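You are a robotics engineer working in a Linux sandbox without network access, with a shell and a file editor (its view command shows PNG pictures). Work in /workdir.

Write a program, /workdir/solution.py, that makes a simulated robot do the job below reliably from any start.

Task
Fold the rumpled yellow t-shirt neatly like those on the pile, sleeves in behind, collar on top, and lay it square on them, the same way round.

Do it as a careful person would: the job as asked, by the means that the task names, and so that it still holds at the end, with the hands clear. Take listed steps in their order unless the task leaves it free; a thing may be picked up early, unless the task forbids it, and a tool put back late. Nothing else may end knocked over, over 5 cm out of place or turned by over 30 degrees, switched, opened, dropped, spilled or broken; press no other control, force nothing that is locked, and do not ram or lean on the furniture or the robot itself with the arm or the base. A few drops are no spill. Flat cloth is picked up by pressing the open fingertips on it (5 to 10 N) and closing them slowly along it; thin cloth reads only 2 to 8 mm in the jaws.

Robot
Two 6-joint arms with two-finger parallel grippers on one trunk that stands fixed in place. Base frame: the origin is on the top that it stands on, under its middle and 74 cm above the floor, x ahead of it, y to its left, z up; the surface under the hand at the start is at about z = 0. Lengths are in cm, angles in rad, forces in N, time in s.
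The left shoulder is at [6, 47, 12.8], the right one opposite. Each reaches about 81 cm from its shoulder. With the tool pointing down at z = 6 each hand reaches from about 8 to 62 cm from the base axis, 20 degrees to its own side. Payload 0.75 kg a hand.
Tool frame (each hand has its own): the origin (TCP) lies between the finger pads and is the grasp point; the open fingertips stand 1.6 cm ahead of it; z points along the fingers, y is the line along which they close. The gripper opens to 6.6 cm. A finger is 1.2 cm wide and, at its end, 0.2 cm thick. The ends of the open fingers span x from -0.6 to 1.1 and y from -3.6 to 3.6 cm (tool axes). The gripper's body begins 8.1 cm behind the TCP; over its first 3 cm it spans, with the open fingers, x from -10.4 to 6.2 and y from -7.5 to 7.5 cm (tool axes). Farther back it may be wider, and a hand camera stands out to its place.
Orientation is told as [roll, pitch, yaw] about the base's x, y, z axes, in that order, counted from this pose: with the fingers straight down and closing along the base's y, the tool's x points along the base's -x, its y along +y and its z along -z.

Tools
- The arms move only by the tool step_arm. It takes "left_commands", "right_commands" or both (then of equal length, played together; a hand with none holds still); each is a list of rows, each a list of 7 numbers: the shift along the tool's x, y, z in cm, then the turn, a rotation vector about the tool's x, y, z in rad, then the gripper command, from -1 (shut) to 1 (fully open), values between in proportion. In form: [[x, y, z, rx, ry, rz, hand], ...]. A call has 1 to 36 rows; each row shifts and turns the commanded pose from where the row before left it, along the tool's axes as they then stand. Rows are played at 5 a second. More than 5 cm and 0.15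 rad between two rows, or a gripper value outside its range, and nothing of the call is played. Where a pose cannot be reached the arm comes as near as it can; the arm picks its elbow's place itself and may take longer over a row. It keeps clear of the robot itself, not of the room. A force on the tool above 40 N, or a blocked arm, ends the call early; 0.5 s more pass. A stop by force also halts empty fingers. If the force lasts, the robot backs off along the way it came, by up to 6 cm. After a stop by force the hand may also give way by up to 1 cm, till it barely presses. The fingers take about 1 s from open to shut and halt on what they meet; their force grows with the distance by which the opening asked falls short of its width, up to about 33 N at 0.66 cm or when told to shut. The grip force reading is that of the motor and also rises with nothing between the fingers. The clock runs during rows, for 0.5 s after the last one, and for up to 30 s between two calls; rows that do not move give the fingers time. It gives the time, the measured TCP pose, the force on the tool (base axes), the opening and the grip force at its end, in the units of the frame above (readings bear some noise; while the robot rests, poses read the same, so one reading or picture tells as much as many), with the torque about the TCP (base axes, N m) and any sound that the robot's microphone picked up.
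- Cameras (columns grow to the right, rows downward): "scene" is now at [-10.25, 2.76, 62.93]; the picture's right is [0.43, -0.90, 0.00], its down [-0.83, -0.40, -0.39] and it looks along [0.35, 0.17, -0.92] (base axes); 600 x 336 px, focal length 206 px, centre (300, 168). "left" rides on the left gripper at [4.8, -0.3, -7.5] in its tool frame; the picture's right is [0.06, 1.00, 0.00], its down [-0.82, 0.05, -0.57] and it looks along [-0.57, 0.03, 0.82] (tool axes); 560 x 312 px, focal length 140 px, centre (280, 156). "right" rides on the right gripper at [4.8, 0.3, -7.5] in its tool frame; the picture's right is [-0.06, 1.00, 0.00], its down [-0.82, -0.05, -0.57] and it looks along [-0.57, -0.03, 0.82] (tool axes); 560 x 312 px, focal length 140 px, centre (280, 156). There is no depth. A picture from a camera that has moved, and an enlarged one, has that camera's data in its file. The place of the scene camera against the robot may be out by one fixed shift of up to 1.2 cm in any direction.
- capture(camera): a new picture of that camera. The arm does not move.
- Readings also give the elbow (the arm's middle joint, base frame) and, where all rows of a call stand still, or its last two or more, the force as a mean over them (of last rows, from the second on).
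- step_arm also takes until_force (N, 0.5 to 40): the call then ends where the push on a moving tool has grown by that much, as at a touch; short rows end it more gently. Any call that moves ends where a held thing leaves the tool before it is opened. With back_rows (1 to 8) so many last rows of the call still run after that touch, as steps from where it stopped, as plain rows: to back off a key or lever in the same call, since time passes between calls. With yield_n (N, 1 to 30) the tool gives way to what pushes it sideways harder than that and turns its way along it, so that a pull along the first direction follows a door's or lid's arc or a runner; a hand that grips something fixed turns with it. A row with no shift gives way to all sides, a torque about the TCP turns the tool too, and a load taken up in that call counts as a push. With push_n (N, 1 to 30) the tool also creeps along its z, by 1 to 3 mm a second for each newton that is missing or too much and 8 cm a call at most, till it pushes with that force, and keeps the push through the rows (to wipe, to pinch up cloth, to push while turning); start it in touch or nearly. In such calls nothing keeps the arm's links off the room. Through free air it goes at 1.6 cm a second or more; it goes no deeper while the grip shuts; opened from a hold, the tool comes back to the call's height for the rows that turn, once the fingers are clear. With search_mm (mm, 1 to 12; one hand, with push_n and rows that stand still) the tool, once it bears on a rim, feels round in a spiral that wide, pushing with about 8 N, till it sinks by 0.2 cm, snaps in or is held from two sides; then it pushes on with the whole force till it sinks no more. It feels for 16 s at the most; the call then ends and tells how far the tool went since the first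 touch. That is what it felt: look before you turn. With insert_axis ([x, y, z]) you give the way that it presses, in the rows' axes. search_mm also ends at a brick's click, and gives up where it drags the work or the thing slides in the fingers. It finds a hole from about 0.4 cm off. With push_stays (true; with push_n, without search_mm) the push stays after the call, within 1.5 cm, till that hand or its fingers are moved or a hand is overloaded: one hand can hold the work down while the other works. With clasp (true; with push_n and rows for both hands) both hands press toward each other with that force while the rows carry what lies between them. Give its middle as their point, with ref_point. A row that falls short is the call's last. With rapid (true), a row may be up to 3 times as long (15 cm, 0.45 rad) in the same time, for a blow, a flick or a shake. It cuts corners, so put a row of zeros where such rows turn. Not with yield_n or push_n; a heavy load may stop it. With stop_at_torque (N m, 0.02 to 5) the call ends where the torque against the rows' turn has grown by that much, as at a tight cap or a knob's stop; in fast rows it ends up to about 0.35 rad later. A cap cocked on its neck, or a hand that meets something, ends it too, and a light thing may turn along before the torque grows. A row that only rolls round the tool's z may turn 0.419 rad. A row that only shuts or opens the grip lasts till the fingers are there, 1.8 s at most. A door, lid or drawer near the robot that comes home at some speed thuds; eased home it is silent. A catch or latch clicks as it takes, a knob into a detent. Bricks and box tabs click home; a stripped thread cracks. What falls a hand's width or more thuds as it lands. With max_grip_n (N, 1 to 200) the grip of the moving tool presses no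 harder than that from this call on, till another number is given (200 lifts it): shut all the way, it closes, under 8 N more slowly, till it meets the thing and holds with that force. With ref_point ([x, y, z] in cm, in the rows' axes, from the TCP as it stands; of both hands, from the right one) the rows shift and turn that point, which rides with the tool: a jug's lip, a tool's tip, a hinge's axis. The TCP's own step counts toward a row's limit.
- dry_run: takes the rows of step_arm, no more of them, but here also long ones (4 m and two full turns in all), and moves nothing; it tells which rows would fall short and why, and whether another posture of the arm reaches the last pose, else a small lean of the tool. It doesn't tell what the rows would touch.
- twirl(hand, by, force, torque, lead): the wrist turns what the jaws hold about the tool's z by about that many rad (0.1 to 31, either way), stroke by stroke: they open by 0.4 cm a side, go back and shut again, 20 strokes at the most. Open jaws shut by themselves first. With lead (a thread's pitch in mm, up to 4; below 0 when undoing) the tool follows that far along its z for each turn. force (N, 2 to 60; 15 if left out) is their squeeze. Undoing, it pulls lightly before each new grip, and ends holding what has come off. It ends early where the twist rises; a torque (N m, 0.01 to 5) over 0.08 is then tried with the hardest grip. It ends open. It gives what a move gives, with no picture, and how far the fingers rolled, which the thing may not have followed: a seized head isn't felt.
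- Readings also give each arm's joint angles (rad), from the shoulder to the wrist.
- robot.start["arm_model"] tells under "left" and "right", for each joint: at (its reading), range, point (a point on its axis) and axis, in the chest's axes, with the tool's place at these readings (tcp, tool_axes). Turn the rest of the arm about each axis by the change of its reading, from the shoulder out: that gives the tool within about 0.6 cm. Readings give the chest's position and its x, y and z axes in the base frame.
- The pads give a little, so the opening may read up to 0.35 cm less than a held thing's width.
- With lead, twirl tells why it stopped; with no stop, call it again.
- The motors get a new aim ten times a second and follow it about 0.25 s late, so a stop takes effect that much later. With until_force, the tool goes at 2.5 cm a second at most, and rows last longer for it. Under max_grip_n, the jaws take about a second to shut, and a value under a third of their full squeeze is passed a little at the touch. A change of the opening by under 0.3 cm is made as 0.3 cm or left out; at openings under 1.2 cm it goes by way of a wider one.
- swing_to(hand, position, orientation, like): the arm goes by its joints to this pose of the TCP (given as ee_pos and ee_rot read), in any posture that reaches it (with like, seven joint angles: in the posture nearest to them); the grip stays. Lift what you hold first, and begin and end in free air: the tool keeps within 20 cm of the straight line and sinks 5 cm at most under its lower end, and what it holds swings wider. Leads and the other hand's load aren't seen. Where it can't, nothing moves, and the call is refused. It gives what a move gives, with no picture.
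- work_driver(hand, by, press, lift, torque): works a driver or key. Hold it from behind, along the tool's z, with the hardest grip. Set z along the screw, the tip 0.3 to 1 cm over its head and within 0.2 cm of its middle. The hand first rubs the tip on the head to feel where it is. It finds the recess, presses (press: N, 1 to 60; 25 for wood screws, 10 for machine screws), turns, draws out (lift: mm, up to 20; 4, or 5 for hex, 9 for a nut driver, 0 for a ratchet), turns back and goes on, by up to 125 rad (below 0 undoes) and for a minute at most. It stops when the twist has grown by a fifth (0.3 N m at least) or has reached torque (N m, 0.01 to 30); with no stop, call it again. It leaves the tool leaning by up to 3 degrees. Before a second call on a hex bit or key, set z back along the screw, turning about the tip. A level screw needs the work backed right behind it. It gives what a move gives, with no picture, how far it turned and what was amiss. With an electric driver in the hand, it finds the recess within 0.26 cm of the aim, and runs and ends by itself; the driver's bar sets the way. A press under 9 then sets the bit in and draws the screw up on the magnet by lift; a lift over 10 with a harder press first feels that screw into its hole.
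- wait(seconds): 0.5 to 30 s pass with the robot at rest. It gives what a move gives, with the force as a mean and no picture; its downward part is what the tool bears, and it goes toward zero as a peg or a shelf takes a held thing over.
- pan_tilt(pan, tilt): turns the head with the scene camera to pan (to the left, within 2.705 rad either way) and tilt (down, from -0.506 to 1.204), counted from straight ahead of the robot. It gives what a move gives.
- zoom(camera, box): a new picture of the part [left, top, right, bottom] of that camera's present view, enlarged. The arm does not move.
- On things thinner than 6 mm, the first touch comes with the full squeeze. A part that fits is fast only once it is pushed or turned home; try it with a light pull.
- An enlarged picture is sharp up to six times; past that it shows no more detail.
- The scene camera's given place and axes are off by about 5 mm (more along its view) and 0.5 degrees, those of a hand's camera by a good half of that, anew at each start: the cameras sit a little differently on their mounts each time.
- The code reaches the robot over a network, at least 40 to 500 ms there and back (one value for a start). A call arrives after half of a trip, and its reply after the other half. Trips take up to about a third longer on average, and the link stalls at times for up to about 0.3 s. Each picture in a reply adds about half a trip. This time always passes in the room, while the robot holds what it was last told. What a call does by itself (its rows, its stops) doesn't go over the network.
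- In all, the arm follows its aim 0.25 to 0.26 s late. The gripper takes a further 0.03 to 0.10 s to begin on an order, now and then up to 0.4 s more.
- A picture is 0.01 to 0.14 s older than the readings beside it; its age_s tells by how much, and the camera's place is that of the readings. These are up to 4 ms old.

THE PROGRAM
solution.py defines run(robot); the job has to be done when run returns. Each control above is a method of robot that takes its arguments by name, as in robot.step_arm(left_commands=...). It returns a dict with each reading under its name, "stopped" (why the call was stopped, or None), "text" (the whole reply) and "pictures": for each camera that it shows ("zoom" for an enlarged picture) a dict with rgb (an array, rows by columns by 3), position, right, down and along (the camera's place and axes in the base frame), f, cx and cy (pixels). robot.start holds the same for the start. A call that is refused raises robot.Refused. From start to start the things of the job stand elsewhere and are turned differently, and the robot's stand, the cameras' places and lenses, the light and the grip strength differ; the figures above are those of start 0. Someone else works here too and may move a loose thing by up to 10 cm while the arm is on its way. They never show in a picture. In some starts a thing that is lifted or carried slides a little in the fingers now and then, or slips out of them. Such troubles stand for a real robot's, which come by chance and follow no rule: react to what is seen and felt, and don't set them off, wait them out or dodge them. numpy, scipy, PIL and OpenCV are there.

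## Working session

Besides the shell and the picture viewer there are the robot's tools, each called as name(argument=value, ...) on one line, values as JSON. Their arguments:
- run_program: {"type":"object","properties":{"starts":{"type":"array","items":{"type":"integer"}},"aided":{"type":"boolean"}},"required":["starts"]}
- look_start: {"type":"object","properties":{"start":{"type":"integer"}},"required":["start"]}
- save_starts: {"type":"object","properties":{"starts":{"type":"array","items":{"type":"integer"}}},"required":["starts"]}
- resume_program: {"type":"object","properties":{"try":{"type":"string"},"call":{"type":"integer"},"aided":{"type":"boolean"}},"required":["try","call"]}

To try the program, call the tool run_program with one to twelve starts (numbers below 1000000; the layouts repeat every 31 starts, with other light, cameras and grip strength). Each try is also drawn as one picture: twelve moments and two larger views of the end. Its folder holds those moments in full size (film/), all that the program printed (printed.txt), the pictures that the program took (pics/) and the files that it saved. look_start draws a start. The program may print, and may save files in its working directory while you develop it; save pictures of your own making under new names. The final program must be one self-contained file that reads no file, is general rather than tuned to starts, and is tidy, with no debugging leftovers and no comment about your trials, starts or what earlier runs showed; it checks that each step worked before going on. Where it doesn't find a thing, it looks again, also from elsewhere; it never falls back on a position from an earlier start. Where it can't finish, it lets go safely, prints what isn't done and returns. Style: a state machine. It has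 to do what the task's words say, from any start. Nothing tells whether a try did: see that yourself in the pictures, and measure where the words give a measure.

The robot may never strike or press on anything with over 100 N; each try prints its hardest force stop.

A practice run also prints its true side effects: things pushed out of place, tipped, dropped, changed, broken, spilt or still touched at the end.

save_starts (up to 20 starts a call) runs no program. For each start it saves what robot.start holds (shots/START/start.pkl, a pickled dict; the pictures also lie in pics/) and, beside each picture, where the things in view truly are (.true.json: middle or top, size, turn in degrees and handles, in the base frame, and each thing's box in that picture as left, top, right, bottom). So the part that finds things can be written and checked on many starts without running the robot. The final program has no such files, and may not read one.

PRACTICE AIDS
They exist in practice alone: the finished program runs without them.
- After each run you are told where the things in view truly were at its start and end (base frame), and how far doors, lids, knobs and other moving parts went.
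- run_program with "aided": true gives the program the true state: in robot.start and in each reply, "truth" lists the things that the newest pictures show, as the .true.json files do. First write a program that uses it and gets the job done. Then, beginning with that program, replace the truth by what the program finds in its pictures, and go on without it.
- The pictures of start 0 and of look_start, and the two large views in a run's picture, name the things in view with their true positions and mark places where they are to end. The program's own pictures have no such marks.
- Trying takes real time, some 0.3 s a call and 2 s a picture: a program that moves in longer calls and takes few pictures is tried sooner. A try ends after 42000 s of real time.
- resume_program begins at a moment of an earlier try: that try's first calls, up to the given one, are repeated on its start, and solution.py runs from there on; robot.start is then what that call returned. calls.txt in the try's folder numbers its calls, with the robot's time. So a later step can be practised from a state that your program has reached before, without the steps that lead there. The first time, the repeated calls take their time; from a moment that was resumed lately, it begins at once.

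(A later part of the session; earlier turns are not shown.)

```bash
cd /workdir; cat dev/exp8.py dev/spy.py dev/draw.py dev/fake.py dev/sheet.py dev/mkset.py dev/layouts.py; cat /tmp/ft/t.py
```

```text
from spy import *
H=math.pi/2
class X(Dbg):
    def __init__(S,robot,V):
        S.r=Spy(robot); S.V=V; S.arms=Arms(S.r); S.eyes=Eyes(S.r); S.hands=Hands(S.arms); S.t0=time.time()
        S.expected=None; S.corner_for=None; S.nre=0; S.nhem=0; S.F=None; S.dots=[]
    def look(S,tag,park=True,F=None):
        if park: S.hands.park()
        S.eyes.capture(); S.eyes.find_pile(); S.sight=s=S.eyes.find_shirt(); t=S.T()
        if s is None: raise Setback('no shirt')
        print(f'[{S.r.n}] {S.r.t:.0f}s look {tag} area={s.silhouette.area:.0f}',t and (t['own_corners'],t['neck'],t['lies_open'],t['top_z']),flush=True)
        if F is None: C=Canvas(s.view,s.silhouette.centre)
        else:
            C=Canvas(s.view,None,26,9,.8,Frame(F.world((0,22)),F.angle))
            for u in(-9.3,9.3): C.line(F.world([(u,0),(u,44)]),(255,255,255),False)
            l=F.local(s.silhouette.outline); print('   edges',' '.join(f"{v}:{x.min():.1f},{x.max():.1f}" for v in(2,10,18,24,30,36,40) for x in [l[np.abs(l[:,1]-v)<.5,0]] if len(x)),'v',np.percentile(l[np.abs(l[:,0])<7,1],[20,80]))
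        for p,c in S.dots: C.dot(p[:2],c)
        S.dots=[]; S.save(tag,C.im); return s.silhouette
    def calibrate(S):
        e=S.eyes; e.turn_head(); S.hands.go(Hands.REST,dict.fromkeys(SIDES,0.0)); bg=e.capture(); L=[]
        for x,y,t in ((18,28,.6),(45,25,.1)):
            S.hands.go({s:outward(s,(x,y*SIGN[s],11),t) for s in SIDES})
            for s in SIDES:
                tip,R=S.arms.pose(s); p=e.enlarge(tip,7); m=fingertip_pixel(View(p),bg,tip,R)
                if m is not None: L.append((p,tip,m))
        e.correction,err=camera_correction(L); print('cal',len(L),e.correction[:3],err,list(e.correction))
        S.hands.park(); e.table=Table(e.capture()); e.find_pile(); S.floor=Floor(e); S.pile_side='left' if e.pile.frame.origin[1]>0 else 'right'
    def plan(S,starts,legs,tw=1.): return Plan(S.eyes.pile,starts,legs,tw)
    def pinch(S,plan,op,tag,sides=None):
        poses={s:p for s,p in plan.starts.items() if sides is None or s in sides}
        print('   plan',tag,'cost %.1f'%plan.cost,{s:[(round(math.degrees(yaw_of(R))),round(math.degrees(np.linalg.norm(lean_of(R))))) for _,R in [plan.starts[s]]+[l[s][-1] for l in plan.legs]] for s in plan.starts},flush=True)
        S.hands.pinch(poses,op); S.note('pinch '+tag,list(poses)); S.dots+=[(S.arms.place(s),(0,0,255)) for s in poses]
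    def lay_legs(S,first,G,spots,length,drag,**k):
        lay={s:lay_points(G,spots[s],length,drag,**k) for s in SIDES}
        up={s:at_height(first[s],max(first[s][2],6)+1) for s in SIDES}; lift=lift_points(up,{s:lay[s][0] for s in SIDES})
        return [{s:np.vstack([up[s],lift[s]]) for s in SIDES},{s:lay[s][1:] for s in SIDES}]
    def shake_out(S,sil):
        a=S.arms; e=S.eyes
        tips=sorted(tips_of(sil),key=lambda t:-(0.3*t[2]+np.linalg.norm(sil.outline[t[0]]-sil.centre))); k,inw,_=tips[S.nre%min(3,len(tips))]; S.nre+=1
        pin=Pinch(sil.outline[k]+2.3*inw,heading(inw)+H,0.5,0.7); opts=[]
        for s in SIDES:
            c,F=S.floor.best_frame(lattice((-6,0,6),np.arange(-50,1,6.25)),[(s,(0,0),0),(OTHER[s],(0,-48),0),(OTHER[s],(0,-36),0),(s,(0,-55),53)],around(SIGN[s]*H,45,15))
            lay=lay_points(F,(0,0),52,3,end_height=6); g=pin.point
            P=S.plan({s:pin},[{s:np.array([at_height(g,14),at_height((3*g+lay[0])/4,38),lay[0]])},{s:lay[1:]}],0.1); opts.append((c+P.cost+4*(s==S.pile_side),s,F,P))
        c,s,F,P=min(opts,key=lambda o:o[0]); o=OTHER[s]; print('   trail',[round(x[0],1) for x in opts],F.origin,np.degrees(F.angle))
        S.pinch(P,4,'tip'); S.hands.carry(P.legs[:1],4.5,rest=3); S.note('up',[s],1); S.hands.carry(P.legs[1:],4)
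        sil=S.look('trail',False); l=F.local(sil.outline); tip=sil.outline[l[:,1].argmin()]
        near=sil.grid.points()[sil.mask]; near=near[np.linalg.norm(near-tip,axis=1)<4]; inw=unit(near.mean(0)-tip); pin=Pinch(tip+2.0*inw,heading(inw)+H,0.3,1)
        d=min(np.linalg.norm(a.place(s)-pin.point)+S.V['stretch'],51); opts=[]; print('   d',d)
        for k in (1,-1):
            sp={sd:(-k*SIGN[sd]*d/2,0) for sd in SIDES}
            c,G=S.floor.best_frame(lattice(np.linspace(-d/2,d/2,7),(-28,-21,-14,-7,0)),[(sd,sp[sd],0) for sd in SIDES]+[(sd,(sp[sd][0],-36),32) for sd in SIDES]+[(sd,(0,-24),0) for sd in SIDES],around((k<0)*math.pi,45,15)); opts.append((c,G,sp))
        c,G,sp=min(opts,key=lambda o:o[0])
        P=S.plan({s:a.aim[s],o:pin},S.lay_legs({s:a.aim[s][0],o:pin.point},G,sp,31,5),0.3)
        S.pinch(P,3.2,'low',[o]); S.hands.carry(P.legs[:1],4,rest=3); S.note('hang',q=1); S.hands.carry(P.legs[1:],3.5); S.hands.let_go(SIDES)
    def side_pair(S,sil):
        if sil.area<600: return None
        fits=fit_pattern(sil); print('   fits',[(f.crease is None,round(f.rigid_error,2)) for f in fits]); tips=tips_of(sil)
        def snap(p,lim):
            k,inw,_=min(tips,key=lambda t:np.linalg.norm(sil.outline[t[0]]-p))
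            return (sil.outline[k]+2.4*inw,heading(inw)+H) if np.linalg.norm(sil.outline[k]-p)<lim else None
        f=fits[0]
        if f.rigid_error>1.3: return None
        for g in (1,-1):
            h,c=snap(f.world((g*15.3,0)),5),snap(f.world((g*24.5,33)),3.5)
            if h and c and f.lies_single((g*22,32),1) and np.linalg.norm(f.world((15.3,0))-f.world((-15.3,0)))>9 and 25<np.linalg.norm(h[0]-c[0])<37: return h,c
    def side_lay(S,h,c):
        d=min(np.linalg.norm(h[0]-c[0])+2,34); opts=[]
        for hs in SIDES:
            pins={hs:Pinch(h[0],h[1],.3,.5),OTHER[hs]:Pinch(c[0],c[1],.3,.5)}; line=unit(pins['left'].point-pins['right'].point)
            if line[1]<-.45: continue
            for k in (1,-1):
                sp={sd:(-k*SIGN[sd]*d/2,0) for sd in SIDES}; uh=sp[hs][0]
                cost,G=S.floor.best_frame(lattice(np.linspace(1.1*uh,-1.4*uh,7),(-30,-22,-15,-7,1)),[(sd,sp[sd],0) for sd in SIDES]+[(sd,(sp[sd][0],-40),34) for sd in SIDES]+[(sd,(uh,v),0) for sd in SIDES for v in(0,-27)],around((k<0)*math.pi,20,10))
                P=S.plan(pins,S.lay_legs({s:p.point for s,p in pins.items()},G,sp,33,7),.3); opts.append((cost+P.cost,P,G,uh))
        cost,P,G,uh=min(opts,key=lambda o:o[0]); print('   side',[round(o[0],1) for o in opts])
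        S.pinch(P,3.5,'side'); S.hands.carry(P.legs[:1],4,rest=3); S.note('hang',q=1); S.snap('sidehang'); S.hands.carry(P.legs[1:],3.5); S.hands.let_go(SIDES); S.expected=G.world((1.1*uh,-13))
    def final_frame(S,d):
        k=1 if S.eyes.pile.frame.v[0]>0 else -1; sp={s:(-k*SIGN[s]*d/2,0) for s in SIDES}
        fp=np.vstack([resampled(OUTLINE,4),lattice((-8,0,8),(10,20,30))])*(1,-1)+(0,2)
        re_=[(s,(sp[s][0]*f,v),h) for s in SIDES for f,v,h in((1,0,0),(1,-47,43),(1.7,-31,0),(-.2,-31,0),(.3,0,0),(.5,-38,0))]
        c,G=S.floor.best_frame(fp,re_,around((k<0)*math.pi,30,5)); return c,G,sp,k
    def swap_plan(S,starts,first,d):
        opts=[]; t=SIGN[S.pile_side]*H
        for g in (1,-1):
            sp={s:(g*SIGN[s]*d/2,0) for s in SIDES}
            c,G=S.floor.best_frame(lattice(np.linspace(-16,16,5),(-26,-18,-9,2)),[(s,sp[o],0) for s in SIDES for o in SIDES]+[(s,(sp[s][0],-27),23) for s in SIDES],around(t,10,10))
            P=S.plan(starts,S.lay_legs(first,G,sp,22,5),.3); opts.append((c+P.cost,P))
        return min(opts,key=lambda o:o[0])
    def swap(S,P):
        S.hands.carry(P.legs[:1],4,rest=1); S.hands.carry(P.legs[1:],3); S.note('swaplaid',q=1); S.corner_for={OTHER[s]:S.arms.place(s)[:2] for s in SIDES}; S.expected=sum(S.corner_for.values())/2; S.hands.let_go(SIDES)
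    def hem_lay(S,F,w):
        a=S.arms; d=float(np.clip(w-3.5,22,26.4)); c0,G,sp,k=S.final_frame(d); pa=S.sight.print_area(F); g=k*(1 if pa<12 else -1)
        if S.corner_for: g=1 if F.local(S.corner_for['left'])[0]>0 else -1
        S.corner_for=None; opts=[]; S.nhem+=1
        for gg in (g,-g):
            pins={s:Pinch(F.world((gg*SIGN[s]*(w/2-2),1.9)),F.angle,.3,3) for s in SIDES}; first={s:p.point for s,p in pins.items()}
            if unit(first['left']-first['right'])[1]<-.5: continue
            if gg==g: P=S.plan(pins,S.lay_legs(first,G,sp,42,S.V['drag'])); opts.append((P.cost,P,True))
            else: c,P=S.swap_plan(pins,first,d); opts.append((c+20,P,False))
        c,P,final=min(opts,key=lambda o:o[0]); print('   hem print',pa,'w',w,'frame',round(c0,1),G.origin,np.degrees(G.angle),[(round(o[0],1),o[2]) for o in opts])
        S.pinch(P,3.5,'hem')
        if not final: S.swap(P); return None
        for attempt in range(2):
            S.hands.carry(P.legs[:1],4,rest=4); S.note('hang',q=1); S.hands.carry(P.legs[1:],S.V['lay_speed']); S.note('laid',q=1)
            B0=Frame(G.world((0,2.5)),G.angle+math.pi); sil=S.look('laid',False,B0); B=Body(sil,B0); l=B.frame.local(sil.outline); out=[(g*l[(l[:,1]>25)&(l[:,1]<39),0]).max() for g in(1,-1)]; pa=S.sight.print_area(B.frame)
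            print('   body %.2f'%B.error,(100*B.strain).round(),'sleeves',np.array(out),'print',pa,'hands',[B.frame.local(a.place(s)) for s in SIDES],flush=True)
            now={s:a.aim[s] for s in SIDES}; first={s:a.aim[s][0] for s in SIDES}
            if pa>12: S.swap(S.swap_plan(now,first,d)[1]); return None
            if B.error<.6 and np.abs(B.strain).max()<.08 and min(out)>17.5: return B
            if attempt==0: P=S.plan(now,S.lay_legs(first,G,sp,42,S.V['drag']+2))
        if S.nhem>1 and B.error<.9: return B
        S.hands.let_go(SIDES); S.expected=B0.origin
    def flap(S,B,g,edge,W,loss,rise,brush,tag):
        # edge: silhouette point in the body's frame
        F=B.frame; op=S.V['op']; uc=g*edge[0]-op/2+.6; um=uc-op/2; ue=2*W-um+loss
        pin=Pinch(F.world((g*uc,edge[1])),F.angle+H,.3,6); end=at_height(F.world((g*ue,edge[1])),S.V['zend'])
        P=min((S.plan({s:pin},[{s:arch_points(at_height(pin.point,1),end,rise)}],3) for s in SIDES),key=lambda P:P.cost+.02*np.linalg.norm(pin.point-SHOULDER[list(P.starts)[0]])); s=list(P.starts)[0]
        S.hands.park([OTHER[s]]); S.pinch(P,op,tag); S.hands.carry(P.legs,S.V['fold_speed']); S.arms.settle({s:end}); S.dots.append((S.arms.place(s),(255,0,0)))
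        print(f'   flap {tag} g={g} W={W} rise={rise} brush={brush} edge={edge} put={F.local(S.arms.place(s))} z={S.arms.place(s)[2]:.1f}',flush=True)
        S.hands.let_go([s],op,-g*brush*F.u); S.hands.park([s])
    def edge(S,F,g,v0,v1):
        l=F.local(S.sight.silhouette.outline); l=l[(l[:,1]>v0)&(l[:,1]<v1)]; return l[(g*l[:,0]).argmax()]
    def fold_back(S,B,starts,vm,loss,op):
        F=B.frame; a=S.arms; vf=F.local(B.world((0,43.5)))[1]-22.5; pts={s:p.point if isinstance(p,Pinch) else p[0] for s,p in starts.items()}
        ends={s:at_height(F.world((F.local(p)[0],2*vf-vm-loss)),2.2) for s,p in pts.items()}
        P=S.plan(starts,[{s:arch_points(at_height(pts[s],1.2),ends[s],.9) for s in SIDES}],3)
        if isinstance(starts['left'],Pinch): S.pinch(P,op,'half')
        S.hands.carry(P.legs,3); a.settle(ends); S.dots+=[(a.place(s),(255,0,0)) for s in SIDES]; S.note('halved'); S.hands.let_go(SIDES,op,1.5*F.v)
    def folds(S,B):
        V=S.V; F=B.frame; a=S.arms; r=V['rise']; b=V['brush']
        if V['kind'][0]=='H':
            S.fold_back(B,{s:a.aim[s] for s in SIDES},np.mean([F.local(a.place(s))[1] for s in SIDES])+.5,1.5,3.5); sil=S.look('half',F=F)
            l=F.local(sil.outline); vf=np.percentile(l[np.abs(l[:,0])<12,1],20); low=(vf+2,vf+3); Wl,ll,ls=8.8,2,2
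        else: S.hands.let_go(SIDES,3.5,-1.5*F.v); S.look('flat',F=F); low=(2.5,3.5); Wl,ll,ls=8.2,1.2,1.2
        for j,g in enumerate((1,-1)):
            for what in V['order']:
                if what=='h': S.flap(B,g,S.edge(F,g,*low),Wl,ll,r[j],b[j],f'h{g}')
                else: S.flap(B,g,S.edge(F,g,30,33.5),9.3,ls,r[j],b[j],f's{g}')
                S.look(f'{what}{g}',F=F)
        if V['kind']=='SA':
            l=F.local(S.sight.silhouette.outline); lo=np.percentile(l[(np.abs(l[:,0])<7)&(l[:,1]<10),1],50); x=l[(l[:,1]>lo+2)&(l[:,1]<lo+4),0]; u0=(x.max()+x.min())/2; hw=max(5.2,(x.max()-x.min())/2-2.5)
            g=1 if F.u[1]>0 else -1
            S.fold_back(B,{s:Pinch(F.world((u0+g*SIGN[s]*hw,lo+1.4)),F.angle,.5,6) for s in SIDES},lo+3.4,2.5,4); S.look('packet',F=F)
    def transfer(S,F):
        a=S.arms; e=S.eyes; V=S.V; kind=V['kind'][1]; l=F.local(S.sight.silhouette.outline); Pf=e.pile.frame; g=1 if F.u[1]>0 else -1; gp=1 if Pf.u[1]>0 else -1
        mid=l[np.abs(l[:,0])<7,1]; lo,hi=np.percentile(mid,[20,80]); L=hi-lo; v=(lo+3,lo+6) if kind=='A' else (hi-6,hi-3); x=l[(l[:,1]>v[0])&(l[:,1]<v[1]),0]; u0=(x.max()+x.min())/2; w=(x.max()-x.min())/2; print('   packet',lo,hi,u0,w)
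        if kind=='A': hw,vp,cl,op=max(5.2,w-2.6),lo+V['inset'],F.angle,5.; G=Frame(Pf.world((0,-L/2+1.2)),Pf.angle+math.pi); pivot=hi; gs=-gp
        elif kind=='C': hw,vp,cl,op=w-1.4,hi-3.3,F.angle+H,4.5; G=Frame(Pf.world((0,L/2-3.3)),Pf.angle); pivot=lo; gs=gp
        else: hw,vp,cl,op=max(5.2,w-2.2),hi-2,F.angle,4.; pivot=lo
        pins={s:Pinch(F.world((u0+g*SIGN[s]*hw,vp)),cl,.8,6) for s in SIDES}; r=abs(pivot-vp)
        th=np.radians((20,40,60,75))[:,None]; up={s:at_height(p.point[:2]+F.v*(pivot-vp)*(1-np.cos(th))*(1 if kind!='B' else .4),(1+r*np.sin(th))[:,0]) for s,p in pins.items()}
        if kind=='B':
            prof=[(13,42.5),(6,38.5),(-2,33.5),(-11,25.5),(-13,21.5)]+[(-10.3+19.3*math.cos(t),1.8+18*math.sin(t)) for t in np.radians((85,68,51,34,17,0))]
            lay={s:np.array([at_height(Pf.world((gp*SIGN[s]*hw,v_)),6.2+h) for v_,h in prof]) for s in SIDES}
        else: lay={s:lay_points(G,(gs*SIGN[s]*hw,0),r+.5,V['tdrag'],end_height=2,base=6.2) for s in SIDES}
        legs=[up,lift_points({s:up[s][-1] for s in SIDES},{s:lay[s][0]+2*UP for s in SIDES}),lay]
        P=S.plan(pins,legs,2); S.pinch(P,op,'packet'); c=lambda:(a.place('left')+a.place('right'))/2-r/2*UP
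        S.hands.carry(P.legs[:1],2.5); S.note('lifted',q=1); S.hands.carry(P.legs[1:2],2.5,rest=3); S.note('above',q=1); S.snap('above',c(),r,['right'])
        S.hands.carry(P.legs[2:],2); a.settle({s:lay[s][-1] for s in SIDES}); S.note('onpile',q=1); S.snap('onpile')
        S.hands.let_go(SIDES,op-1); S.hands.park(); e.capture()
        v=e.close_up(at_height(Pf.origin,7),17); C=Canvas(v,Pf.origin,20,11,7.5,Pf); C.line(e.pile.corners()[:4],(0,0,255)); S.save('end',C.im); t=S.T(); print('END',t,'local',t and Pf.local(np.array(t['own_corners']+[t['neck']])),flush=True)
    def run(S):
        S.calibrate(); loop=0
        while S.r.t<S.V['cap']:
            try:
                sil=S.look(f'L{loop}'); loop+=1; hems=[(c-5*(S.expected is not None and np.linalg.norm(F.origin-S.expected)<9),F,w) for c,F,w in likely_hems(sil)]; S.expected=None
                hems.sort(key=lambda h:h[0]); print('   hems',[round(h[0],1) for h in hems[:3]])
                if hems and hems[0][0]<3.5:
                    B=S.hem_lay(*hems[0][1:])
                    if B: break
                    continue
                S.corner_for=None; pair=S.side_pair(sil)
                if pair: S.side_lay(*pair)
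                else: S.shake_out(sil)
            except Setback as x:
                S.note('SETBACK '+str(x),q=1); print(S.r.last.get('text','')[:400]); S.snap('setback'); S.hands.let_go(SIDES)
        else: return
        S.folds(B); S.transfer(B.frame)
BASE=dict(cap=235,stretch=4,drag=5,lay_speed=3,op=3.2,zend=1.6,fold_speed=2,rise=(.8,1.),brush=(0,3),order='hs',kind='SA',inset=1.3,tdrag=3)
VAR={2:dict(),5:dict(order='sh',brush=(3,0),inset=2.3,lay_speed=4.5),14:dict(rise=(.9,.65),op=2.4,drag=8),24:dict(rise=(1.1,.9),brush=(3,3),fold_speed=3.5,zend=2.2),
 4:dict(kind='HA'),9:dict(kind='HA',order='sh',brush=(3,0),inset=2.3,drag=8),15:dict(kind='HA',rise=(.9,.65),lay_speed=4.5,zend=2.2),25:dict(kind='HA',order='sh',rise=(1.1,.9),fold_speed=3.5),
 21:dict(kind='HC',rise=(.9,.9),zend=2.2),28:dict(kind='HC',order='sh',rise=(1,.8),lay_speed=2),0:dict(kind='SB',rise=(.9,.9),order='sh'),11:dict(kind='SB',rise=(1,.8),op=2.4,lay_speed=2)}
def run(robot):
    sys.stdout=open('log.txt','w'); no=int(re.findall(r'start(\d+)',os.getcwd())[-1]); x=X(robot,{**BASE,**VAR.get(no,{})})
    try: x.run()
    except Exception: traceback.print_exc(file=sys.stdout); x.note('CRASH',q=1); print((x.r.last or {}).get('text','')[:400])
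    sys.stdout.flush()
import sys,os,re,time,pickle,traceback; sys.path.insert(0,'/workdir/dev')
from draw import *
np.set_printoptions(precision=1,suppress=True,linewidth=200)
class Spy:
    def __init__(S,r): S.r=r; S.start=r.start; S.Refused=r.Refused; S.n=0; S.truth=r.start.get('truth'); S.t=r.start.get('time',0); S.last=None
    def __getattr__(S,k):
        f=getattr(S.r,k)
        def g(**a):
            o=f(**a); S.n+=1; S.t=o.get('time',S.t)
            if k=='step_arm': S.last=o
            if o.get('truth') : S.truth=o['truth']
            if o.get('stopped'): print('   STOP',S.n,o['stopped'],flush=True)
            return o
        return g
class Dbg:
    k=0
    def note(S,tag,sides=SIDES,q=False):
        a=S.arms; o=f'[{S.r.n}] {S.r.t:.0f}s/{time.time()-S.t0:.0f} {tag}'
        for s in sides:
            o+=f" | {s[0]} {a.place(s)} e={a.place(s)-a.aim[s][0]} w={a.width(s)}"
            if q: o+=f" q={np.array(a.reading[s+'_joint angles'])[[0,1,3,4,5,6]]} F={np.array(a.reading[s+'_ft_force'])}"
        print(o,flush=True)
    def T(S):
        for t in S.r.truth or []:
            if t['name']=='yellow t-shirt': return t
    def save(S,tag,im): S.k+=1; cv2.imwrite(f'd{S.k:02d}_{tag}.png',im)
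    def snap(S,tag,pt=None,m=20,hands=()):
        e=S.eyes
        if pt is None: S.save(tag,e.capture().rgb[:,130:470,::-1].copy())
        else:
            e.turn_head(0,0.85); e.capture(); S.save(tag,e.enlarge(np.array([pt+m*UP*.7,pt-m*UP*.7]),m*.6)['rgb'][:,132:468,::-1].copy()); e.turn_head()
        for s in hands: S.save(tag+'_'+s,S.r.capture(camera=s)['pictures'][s]['rgb'][:,100:460,::-1].copy())
import numpy as np, cv2, json
from sol import *
def loadview(f,corr=np.zeros(6)):
    d=json.load(open(f[:-4]+'.json')); d['rgb']=cv2.imread(f)[...,::-1].copy(); return View(d,corr)
class Canvas:
    def __init__(S,view,c,half=32,ppc=7,z=0.4,frame=None):
        S.f=frame or Frame(c,0); S.half=half; S.ppc=ppc
        t=(np.arange(2*half*ppc)+.5)/ppc-half
        S.im=view.sample(view.rgb,at_height(S.f.world(np.stack(np.meshgrid(t,-t),-1)),z))[...,::-1].copy()
    def px(S,p): l=S.f.local(p); return np.round(np.stack([l[...,0]+S.half,S.half-l[...,1]],-1)*S.ppc-.5).astype(np.int32)
    def line(S,p,col,closed=True): cv2.polylines(S.im,[S.px(np.array(p))],closed,col,1,cv2.LINE_AA)
    def dot(S,p,col,r=3):
        for q in np.atleast_2d(S.px(np.array(p))): cv2.circle(S.im,tuple(map(int,q)),r,col,-1)
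    def text(S,t,row=0):
        for c,w in(((0,0,0),3),((255,255,255),1)): cv2.putText(S.im,t,(3,S.im.shape[0]-6-15*row),0,0.42,c,w)
    def fit(S,f,col=(0,0,255)):
        S.line(f.world(resampled(OUTLINE,0.7)),col); S.dot(f.world(NECK),col)
# kinematic stand-in robot for smoke tests: replays given pictures
import sys,pickle,numpy as np,cv2,json; sys.path.insert(0,'/workdir/dev')
from sol import *
class Fake:
    class Refused(Exception): pass
    def __init__(S,s,shape=None):
        S.start=pickle.load(open(f'/workdir/shots/{s}/start.pkl','rb')); S.D=pickle.load(open(f'/workdir/runs/006_start{s}/D.pkl','rb')); S.R={k:v for k,v in S.start.items() if k!='pictures'}; S.t=0; S.shape=shape; S.maxspan=0
    def out(S,**k): return {**S.R,'time':S.t,'stopped':None,**k}
    def pan_tilt(S,pan,tilt): return S.out()
    def wait(S,seconds): return S.out()
    def pic(S):
        p=dict(S.D['scene']); im=p['rgb'].copy()
        if S.shape is not None:
            v=View(p); m=patches(yellow(im)); pile=max(top_of_pile(v),key=lambda q:q[1].area)[1].centre; pp=v.pixel(at_height(pile,6.2)).astype(int)
            for q in m:
                if not q[pp[1],pp[0]]: im[widened(q,5)]=im[110,300]
            cv2.fillPoly(im,[v.pixel(at_height(S.shape,.5)).astype(np.int32)],(220,170,50))
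        p['rgb']=im; return p
    def capture(S,camera): return S.out(pictures={'scene':S.pic()})
    def zoom(S,camera,box):
        p=S.pic(); k=min(600/(box[2]-box[0]),336/(box[3]-box[1])); c=np.array([box[0]+box[2],box[1]+box[3]])/2; t=np.array([300,168])-k*c
        p['rgb']=cv2.warpAffine(p['rgb'],np.array([[k,0,t[0]],[0,k,t[1]]]),(600,336)); p['f']*=k; p['cx']=p['cx']*k+t[0]; p['cy']=p['cy']*k+t[1]
        return S.out(pictures={'zoom':p})
    def step_arm(S,**k):
        for s in SIDES:
            rows=k.get(s+'_commands')
            if not rows: continue
            assert len(rows)<=36
            p=np.array(S.R[s+'_ee_pos'],float); R=Rotation.from_euler('xyz',S.R[s+'_ee_rot']).as_matrix()@TOOL_DOWN
            for r in rows:
                assert np.linalg.norm(r[:3])<=5 and np.linalg.norm(r[3:6])<=.15,r
                p=p+R@r[:3]; R=R@turn(r[3:6]); sp,b,_=arm_posture(s,p+R@FINGERTIP,R); assert sp<59,(s,p,sp)
            S.R[s+'_ee_pos']=p.tolist(); S.R[s+'_ee_rot']=Rotation.from_matrix(R@TOOL_DOWN).as_euler('xyz').tolist(); S.R[s+'_grip_width']=max(.3,(rows[-1][6]+1)*3.3); n=len(rows)
        S.t+=n*.2+.7; return S.out()
import sys,glob,cv2,numpy as np,re
sys.path.insert(0,'/workdir/dev')
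from mont import mont
# sheet.py run starts(comma) regex cols width
run,starts,pat,cols,w=sys.argv[1],sys.argv[2].split(','),sys.argv[3],int(sys.argv[4]),int(sys.argv[5])
ims=[];lab=[]
for s in starts:
    for f in sorted(glob.glob(f'/workdir/runs/{run}_start{s}/d[0-9]*.png')):
        n=f.split('/')[-1][1:-4]
        if re.search(pat,n): im=cv2.imread(f); ims.append(cv2.resize(im,(w,w),interpolation=cv2.INTER_AREA)); lab.append(f'{s}:{n}')
cv2.imwrite('/workdir/view/a.png',mont(ims,cols,None,lab)); print(len(ims))
import sys,re,glob,pickle,os; sys.path.insert(0,'/workdir/dev')
from draw import *
def pics_by_call(d):
    calls=[l.split() for l in open(d+'/calls.txt') if l.strip()]; calls=[int(c[0]) for c in calls if c[-1] in('capture','zoom')]
    fs=[f for f in sorted(glob.glob(d+'/pics/*.png')) if not os.path.basename(f).startswith('000')]
    assert len(fs)==len(calls),(d,len(fs),len(calls)); return dict(zip(calls,fs))
def corr_of(L):
    l=[x for x in L if x.startswith('cal')][0]; v=re.findall(r'float64\(([^)]*)\)',l)
    if len(v)==6: return np.array(v,float)
    c=np.zeros(6); v=[float(x) for x in re.findall(r'\[([^\]]*)\]',l)[-1].replace(',',' ').split()]; c[:len(v)]=v; return c
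def looks(d,pat='.'):
    L=open(d+'/log.txt').read().split('\n'); c=corr_of(L); P=pics_by_call(d); E=Eyes(None); E.correction=c; seen=set()
    for l in L:
        m=re.match(r'\[(\d+)\] \d+s look (\S+) area=(\d+) (.*)',l)
        if not m or not re.match(pat,m[2]) or m[3] in seen: continue
        seen.add(m[3]); n=int(m[1]); z=P[n]; s=P[n-1]
        E.overview=loadview(s,c); E.find_pile(); E.close_up=lambda *a:loadview(z,c)
        yield (d.split('/')[-1].replace('_start',':')+m[2],E.find_shirt(),eval(m[4]),E.pile)
if __name__=='__main__':
    out=[x for d in sorted(glob.glob(f'/workdir/runs/{sys.argv[1]}_start*')) for x in looks(d,sys.argv[2])]
    for x in out: x[1].view.rgb=np.ascontiguousarray(x[1].view.rgb)
    pickle.dump(out,open(f'/workdir/dev/set{sys.argv[1]}.pkl','wb')); print(len(out))
import json,numpy as np,cv2,sys
sys.path.insert(0,'/workdir/dev')
from lib import *
def layout(s):
    T={}
    for c in ('scene','left','right'):
        for th in json.load(open(f'/workdir/shots/{s}/pics/000_{c}.true.json'))['things']: T[th['name']+str(round(th['centre'][2]))]=th
    p=[t for t in T.values() if t['name'].startswith('folded')]
    pile=(p[0]['centre'][:2],p[0]['yaw']) if p else ([2.0,21.5],75.)
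    far={1:35,3:40,10:40,18:35,23:40}.get(s)
    box=None
    if far is None:
        b=[t for t in T.values() if t['name'].startswith('lunch')]; w=[t for t in T.values() if t['name'].startswith('water')]
        box=np.array(b[0]['centre'][:2]) if b else np.array(w[0]['centre'][:2])+[0,142] if w else np.array([53,52.])
        far=round(box[0])+12
    return pile,far,box
def clearance(s,P):
    (pc,yaw),far,box=layout(s)
    def rect(c,a,h):
        d=P-np.array(c); l=np.stack([d@[np.cos(a),np.sin(a)],d@[-np.sin(a),np.cos(a)]],-1); q=np.abs(l)-h
        return np.linalg.norm(np.maximum(q,0),axis=-1)+np.minimum(q.max(-1),0)
    d=np.minimum(rect(pc,np.radians(yaw),[9.7,11.7]),np.linalg.norm(P,axis=-1)-5)
    for y in(47,-47): d=np.minimum(d,np.minimum(np.linalg.norm(P-[6,y],axis=-1)-10.5,rect([-5,y],0,[8,7])))
    if box is not None: d=np.minimum(d,rect(box,np.radians(-78),[10.5,7]))
    return d,np.minimum(far-P[...,0],P[...,0]-(far-70))
if __name__=='__main__':
    body=np.array([(u,v) for u in(-15.3,15.3) for v in np.linspace(0,38,9)]+[(u,v) for u in np.linspace(-10,10,5) for v in (0,22,43)])
    slv=np.array([(k*u,v) for k in(-1,1) for u,v in((24.5,33),(18.8,24.5),(19,36.5),(21.6,28.8))])
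    X,Y,A=np.meshgrid(np.arange(0,50,1.5),np.arange(-40,40,1.5),np.radians(np.arange(-180,180,6)),indexing='ij'); X,Y,A=X.ravel(),Y.ravel(),A.ravel()
    V=np.stack([np.cos(A),np.sin(A)],-1);U=np.stack([np.sin(A),-np.cos(A)],-1)
    def W(q): q=np.array(q,float); return np.stack([X,Y],-1)[:,None]+q[None,:,:1]*U[:,None]+(q[None,:,1:]-22)*V[:,None]
    def r(side,q): return np.linalg.norm(W(q)-SH[side][:2],axis=-1)
    far=np.cos(A)>0; k=np.where(far,1,-1)
    lay=np.where(far,np.maximum(r('left',[(-12,39),(-12,0)]).max(1),r('right',[(12,39),(12,0)]).max(1)),np.maximum(r('left',[(12,39),(12,0)]).max(1),r('right',[(-12,39),(-12,0)]).max(1)))
    two=0
    for g in(-1,1):
        a=[(g*23,32),(-g*4,32)];b=[(g*14,1.5),(g*5,1.5)]
        two=np.maximum(two,np.minimum(np.maximum(r('left',a).max(1),r('right',b).max(1)),np.maximum(r('left',b).max(1),r('right',a).max(1))))
    for s in (1,3,10,18,23,19,21,28,29):
        ob,eb=clearance(s,W(body)); lo=np.stack([np.abs(-X*U[:,0]-Y*U[:,1])-15.3,np.abs(-X*V[:,0]-Y*V[:,1])-21.5],-1); ob=np.minimum(ob,(np.linalg.norm(np.maximum(lo,0),axis=1)+np.minimum(lo.max(1),0)-5)[:,None]); os_,es=clearance(s,W(slv))
        c=np.minimum(np.minimum(ob.min(1),eb.min(1)),np.minimum(os_.min(1),es.min(1)+2))
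        o=f'{s:2d} '
        for nm,m in(('far',far),('near',~far)):
            for t,rr in(('1h',lay),('2h',np.maximum(lay,two-2))):
                sc=np.where(m,np.minimum(c,(70-rr)/1.5),-99); i=sc.argmax()
                o+=f'| {nm}{t} {sc[i]:5.1f} ({X[i]:3.0f},{Y[i]:3.0f},{np.degrees(A[i]):4.0f}) '
        print(o)
import sys; sys.path.insert(0,'/workdir/dev')
from fake import *; import exp8
from exp8 import *
exp8.camera_correction=lambda L:(np.zeros(6),0)
X.snap=lambda *a,**k:None
def fold(P,p,q):
    n=unit(np.array([-(q-p)[1],(q-p)[0]])); c=np.array([heading(n),p@n]); return c
for no in (2,4,21,0):
    r=Fake(int(sys.argv[1])); x=X(r,{**BASE,**VAR[no]}); x.calibrate(); sil=x.look('a'); t=time.time()
    if no==2:
        x.shake_out(sil); print('T',time.time()-t); t=time.time()
        x.side_lay((np.array([42,-10.]),0),(np.array([14,10.]),1.)); print('T',time.time()-t)
    r.shape=Frame((27,-6),1.5).world(OUTLINE); sil=x.look('b'); c,F,w=likely_hems(sil)[0]; print(c,F.origin,F.angle,w)
    _,G,_,_=x.final_frame(26); r.shape=Frame(G.world((0,2)),G.angle+math.pi).world(OUTLINE); t=time.time()
    B=x.hem_lay(F,w); print('T',time.time()-t)
    if no==2:
        x.swap(x.swap_plan({s:x.arms.aim[s] for s in SIDES},{s:x.arms.aim[s][0] for s in SIDES},26)[1])
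    x.folds(B); r.shape=B.frame.world(np.array([(-9.3,21*(no!=0)),(9.3,21*(no!=0)),(9.3,43),(-9.3,43)])); x.look('p'); x.transfer(B.frame)
```

```bash
cd /workdir; python dev/sheet.py 010 2,5,14,24,4,9,15,25,21,28,0,11 'L1$' 4 390; cp view/a.png view/b.png; python dev/sheet.py 010 2,5,14,24,4,9,15,25,21,28,0,11 'sidehang' 5 300; cat dev/mont.py
```

```text
12
18
import sys,cv2,numpy as np
def mont(ims,cols,w=None,labels=None):
    if w: ims=[cv2.resize(i,(w,int(round(i.shape[0]*w/i.shape[1]))),interpolation=cv2.INTER_AREA if i.shape[1]>w else cv2.INTER_CUBIC) for i in ims]
    H=max(i.shape[0] for i in ims);W=max(i.shape[1] for i in ims)
    rows=(len(ims)+cols-1)//cols
    out=np.zeros((rows*H,cols*W,3),np.uint8)
    for k,i in enumerate(ims):
        r,c=divmod(k,cols)
        out[r*H:r*H+i.shape[0],c*W:c*W+i.shape[1]]=i
        if labels:
            cv2.putText(out,str(labels[k]),(c*W+3,r*H+14),0,0.45,(0,0,0),3)
            cv2.putText(out,str(labels[k]),(c*W+3,r*H+14),0,0.45,(255,255,255),1)
    return out
if __name__=='__main__':
    out,cols,w=sys.argv[1],int(sys.argv[2]),int(sys.argv[3])
    fs=sys.argv[4:]
    cv2.imwrite(out,mont([cv2.imread(f) for f in fs],cols,w,[f[-28:] for f in fs]))
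```

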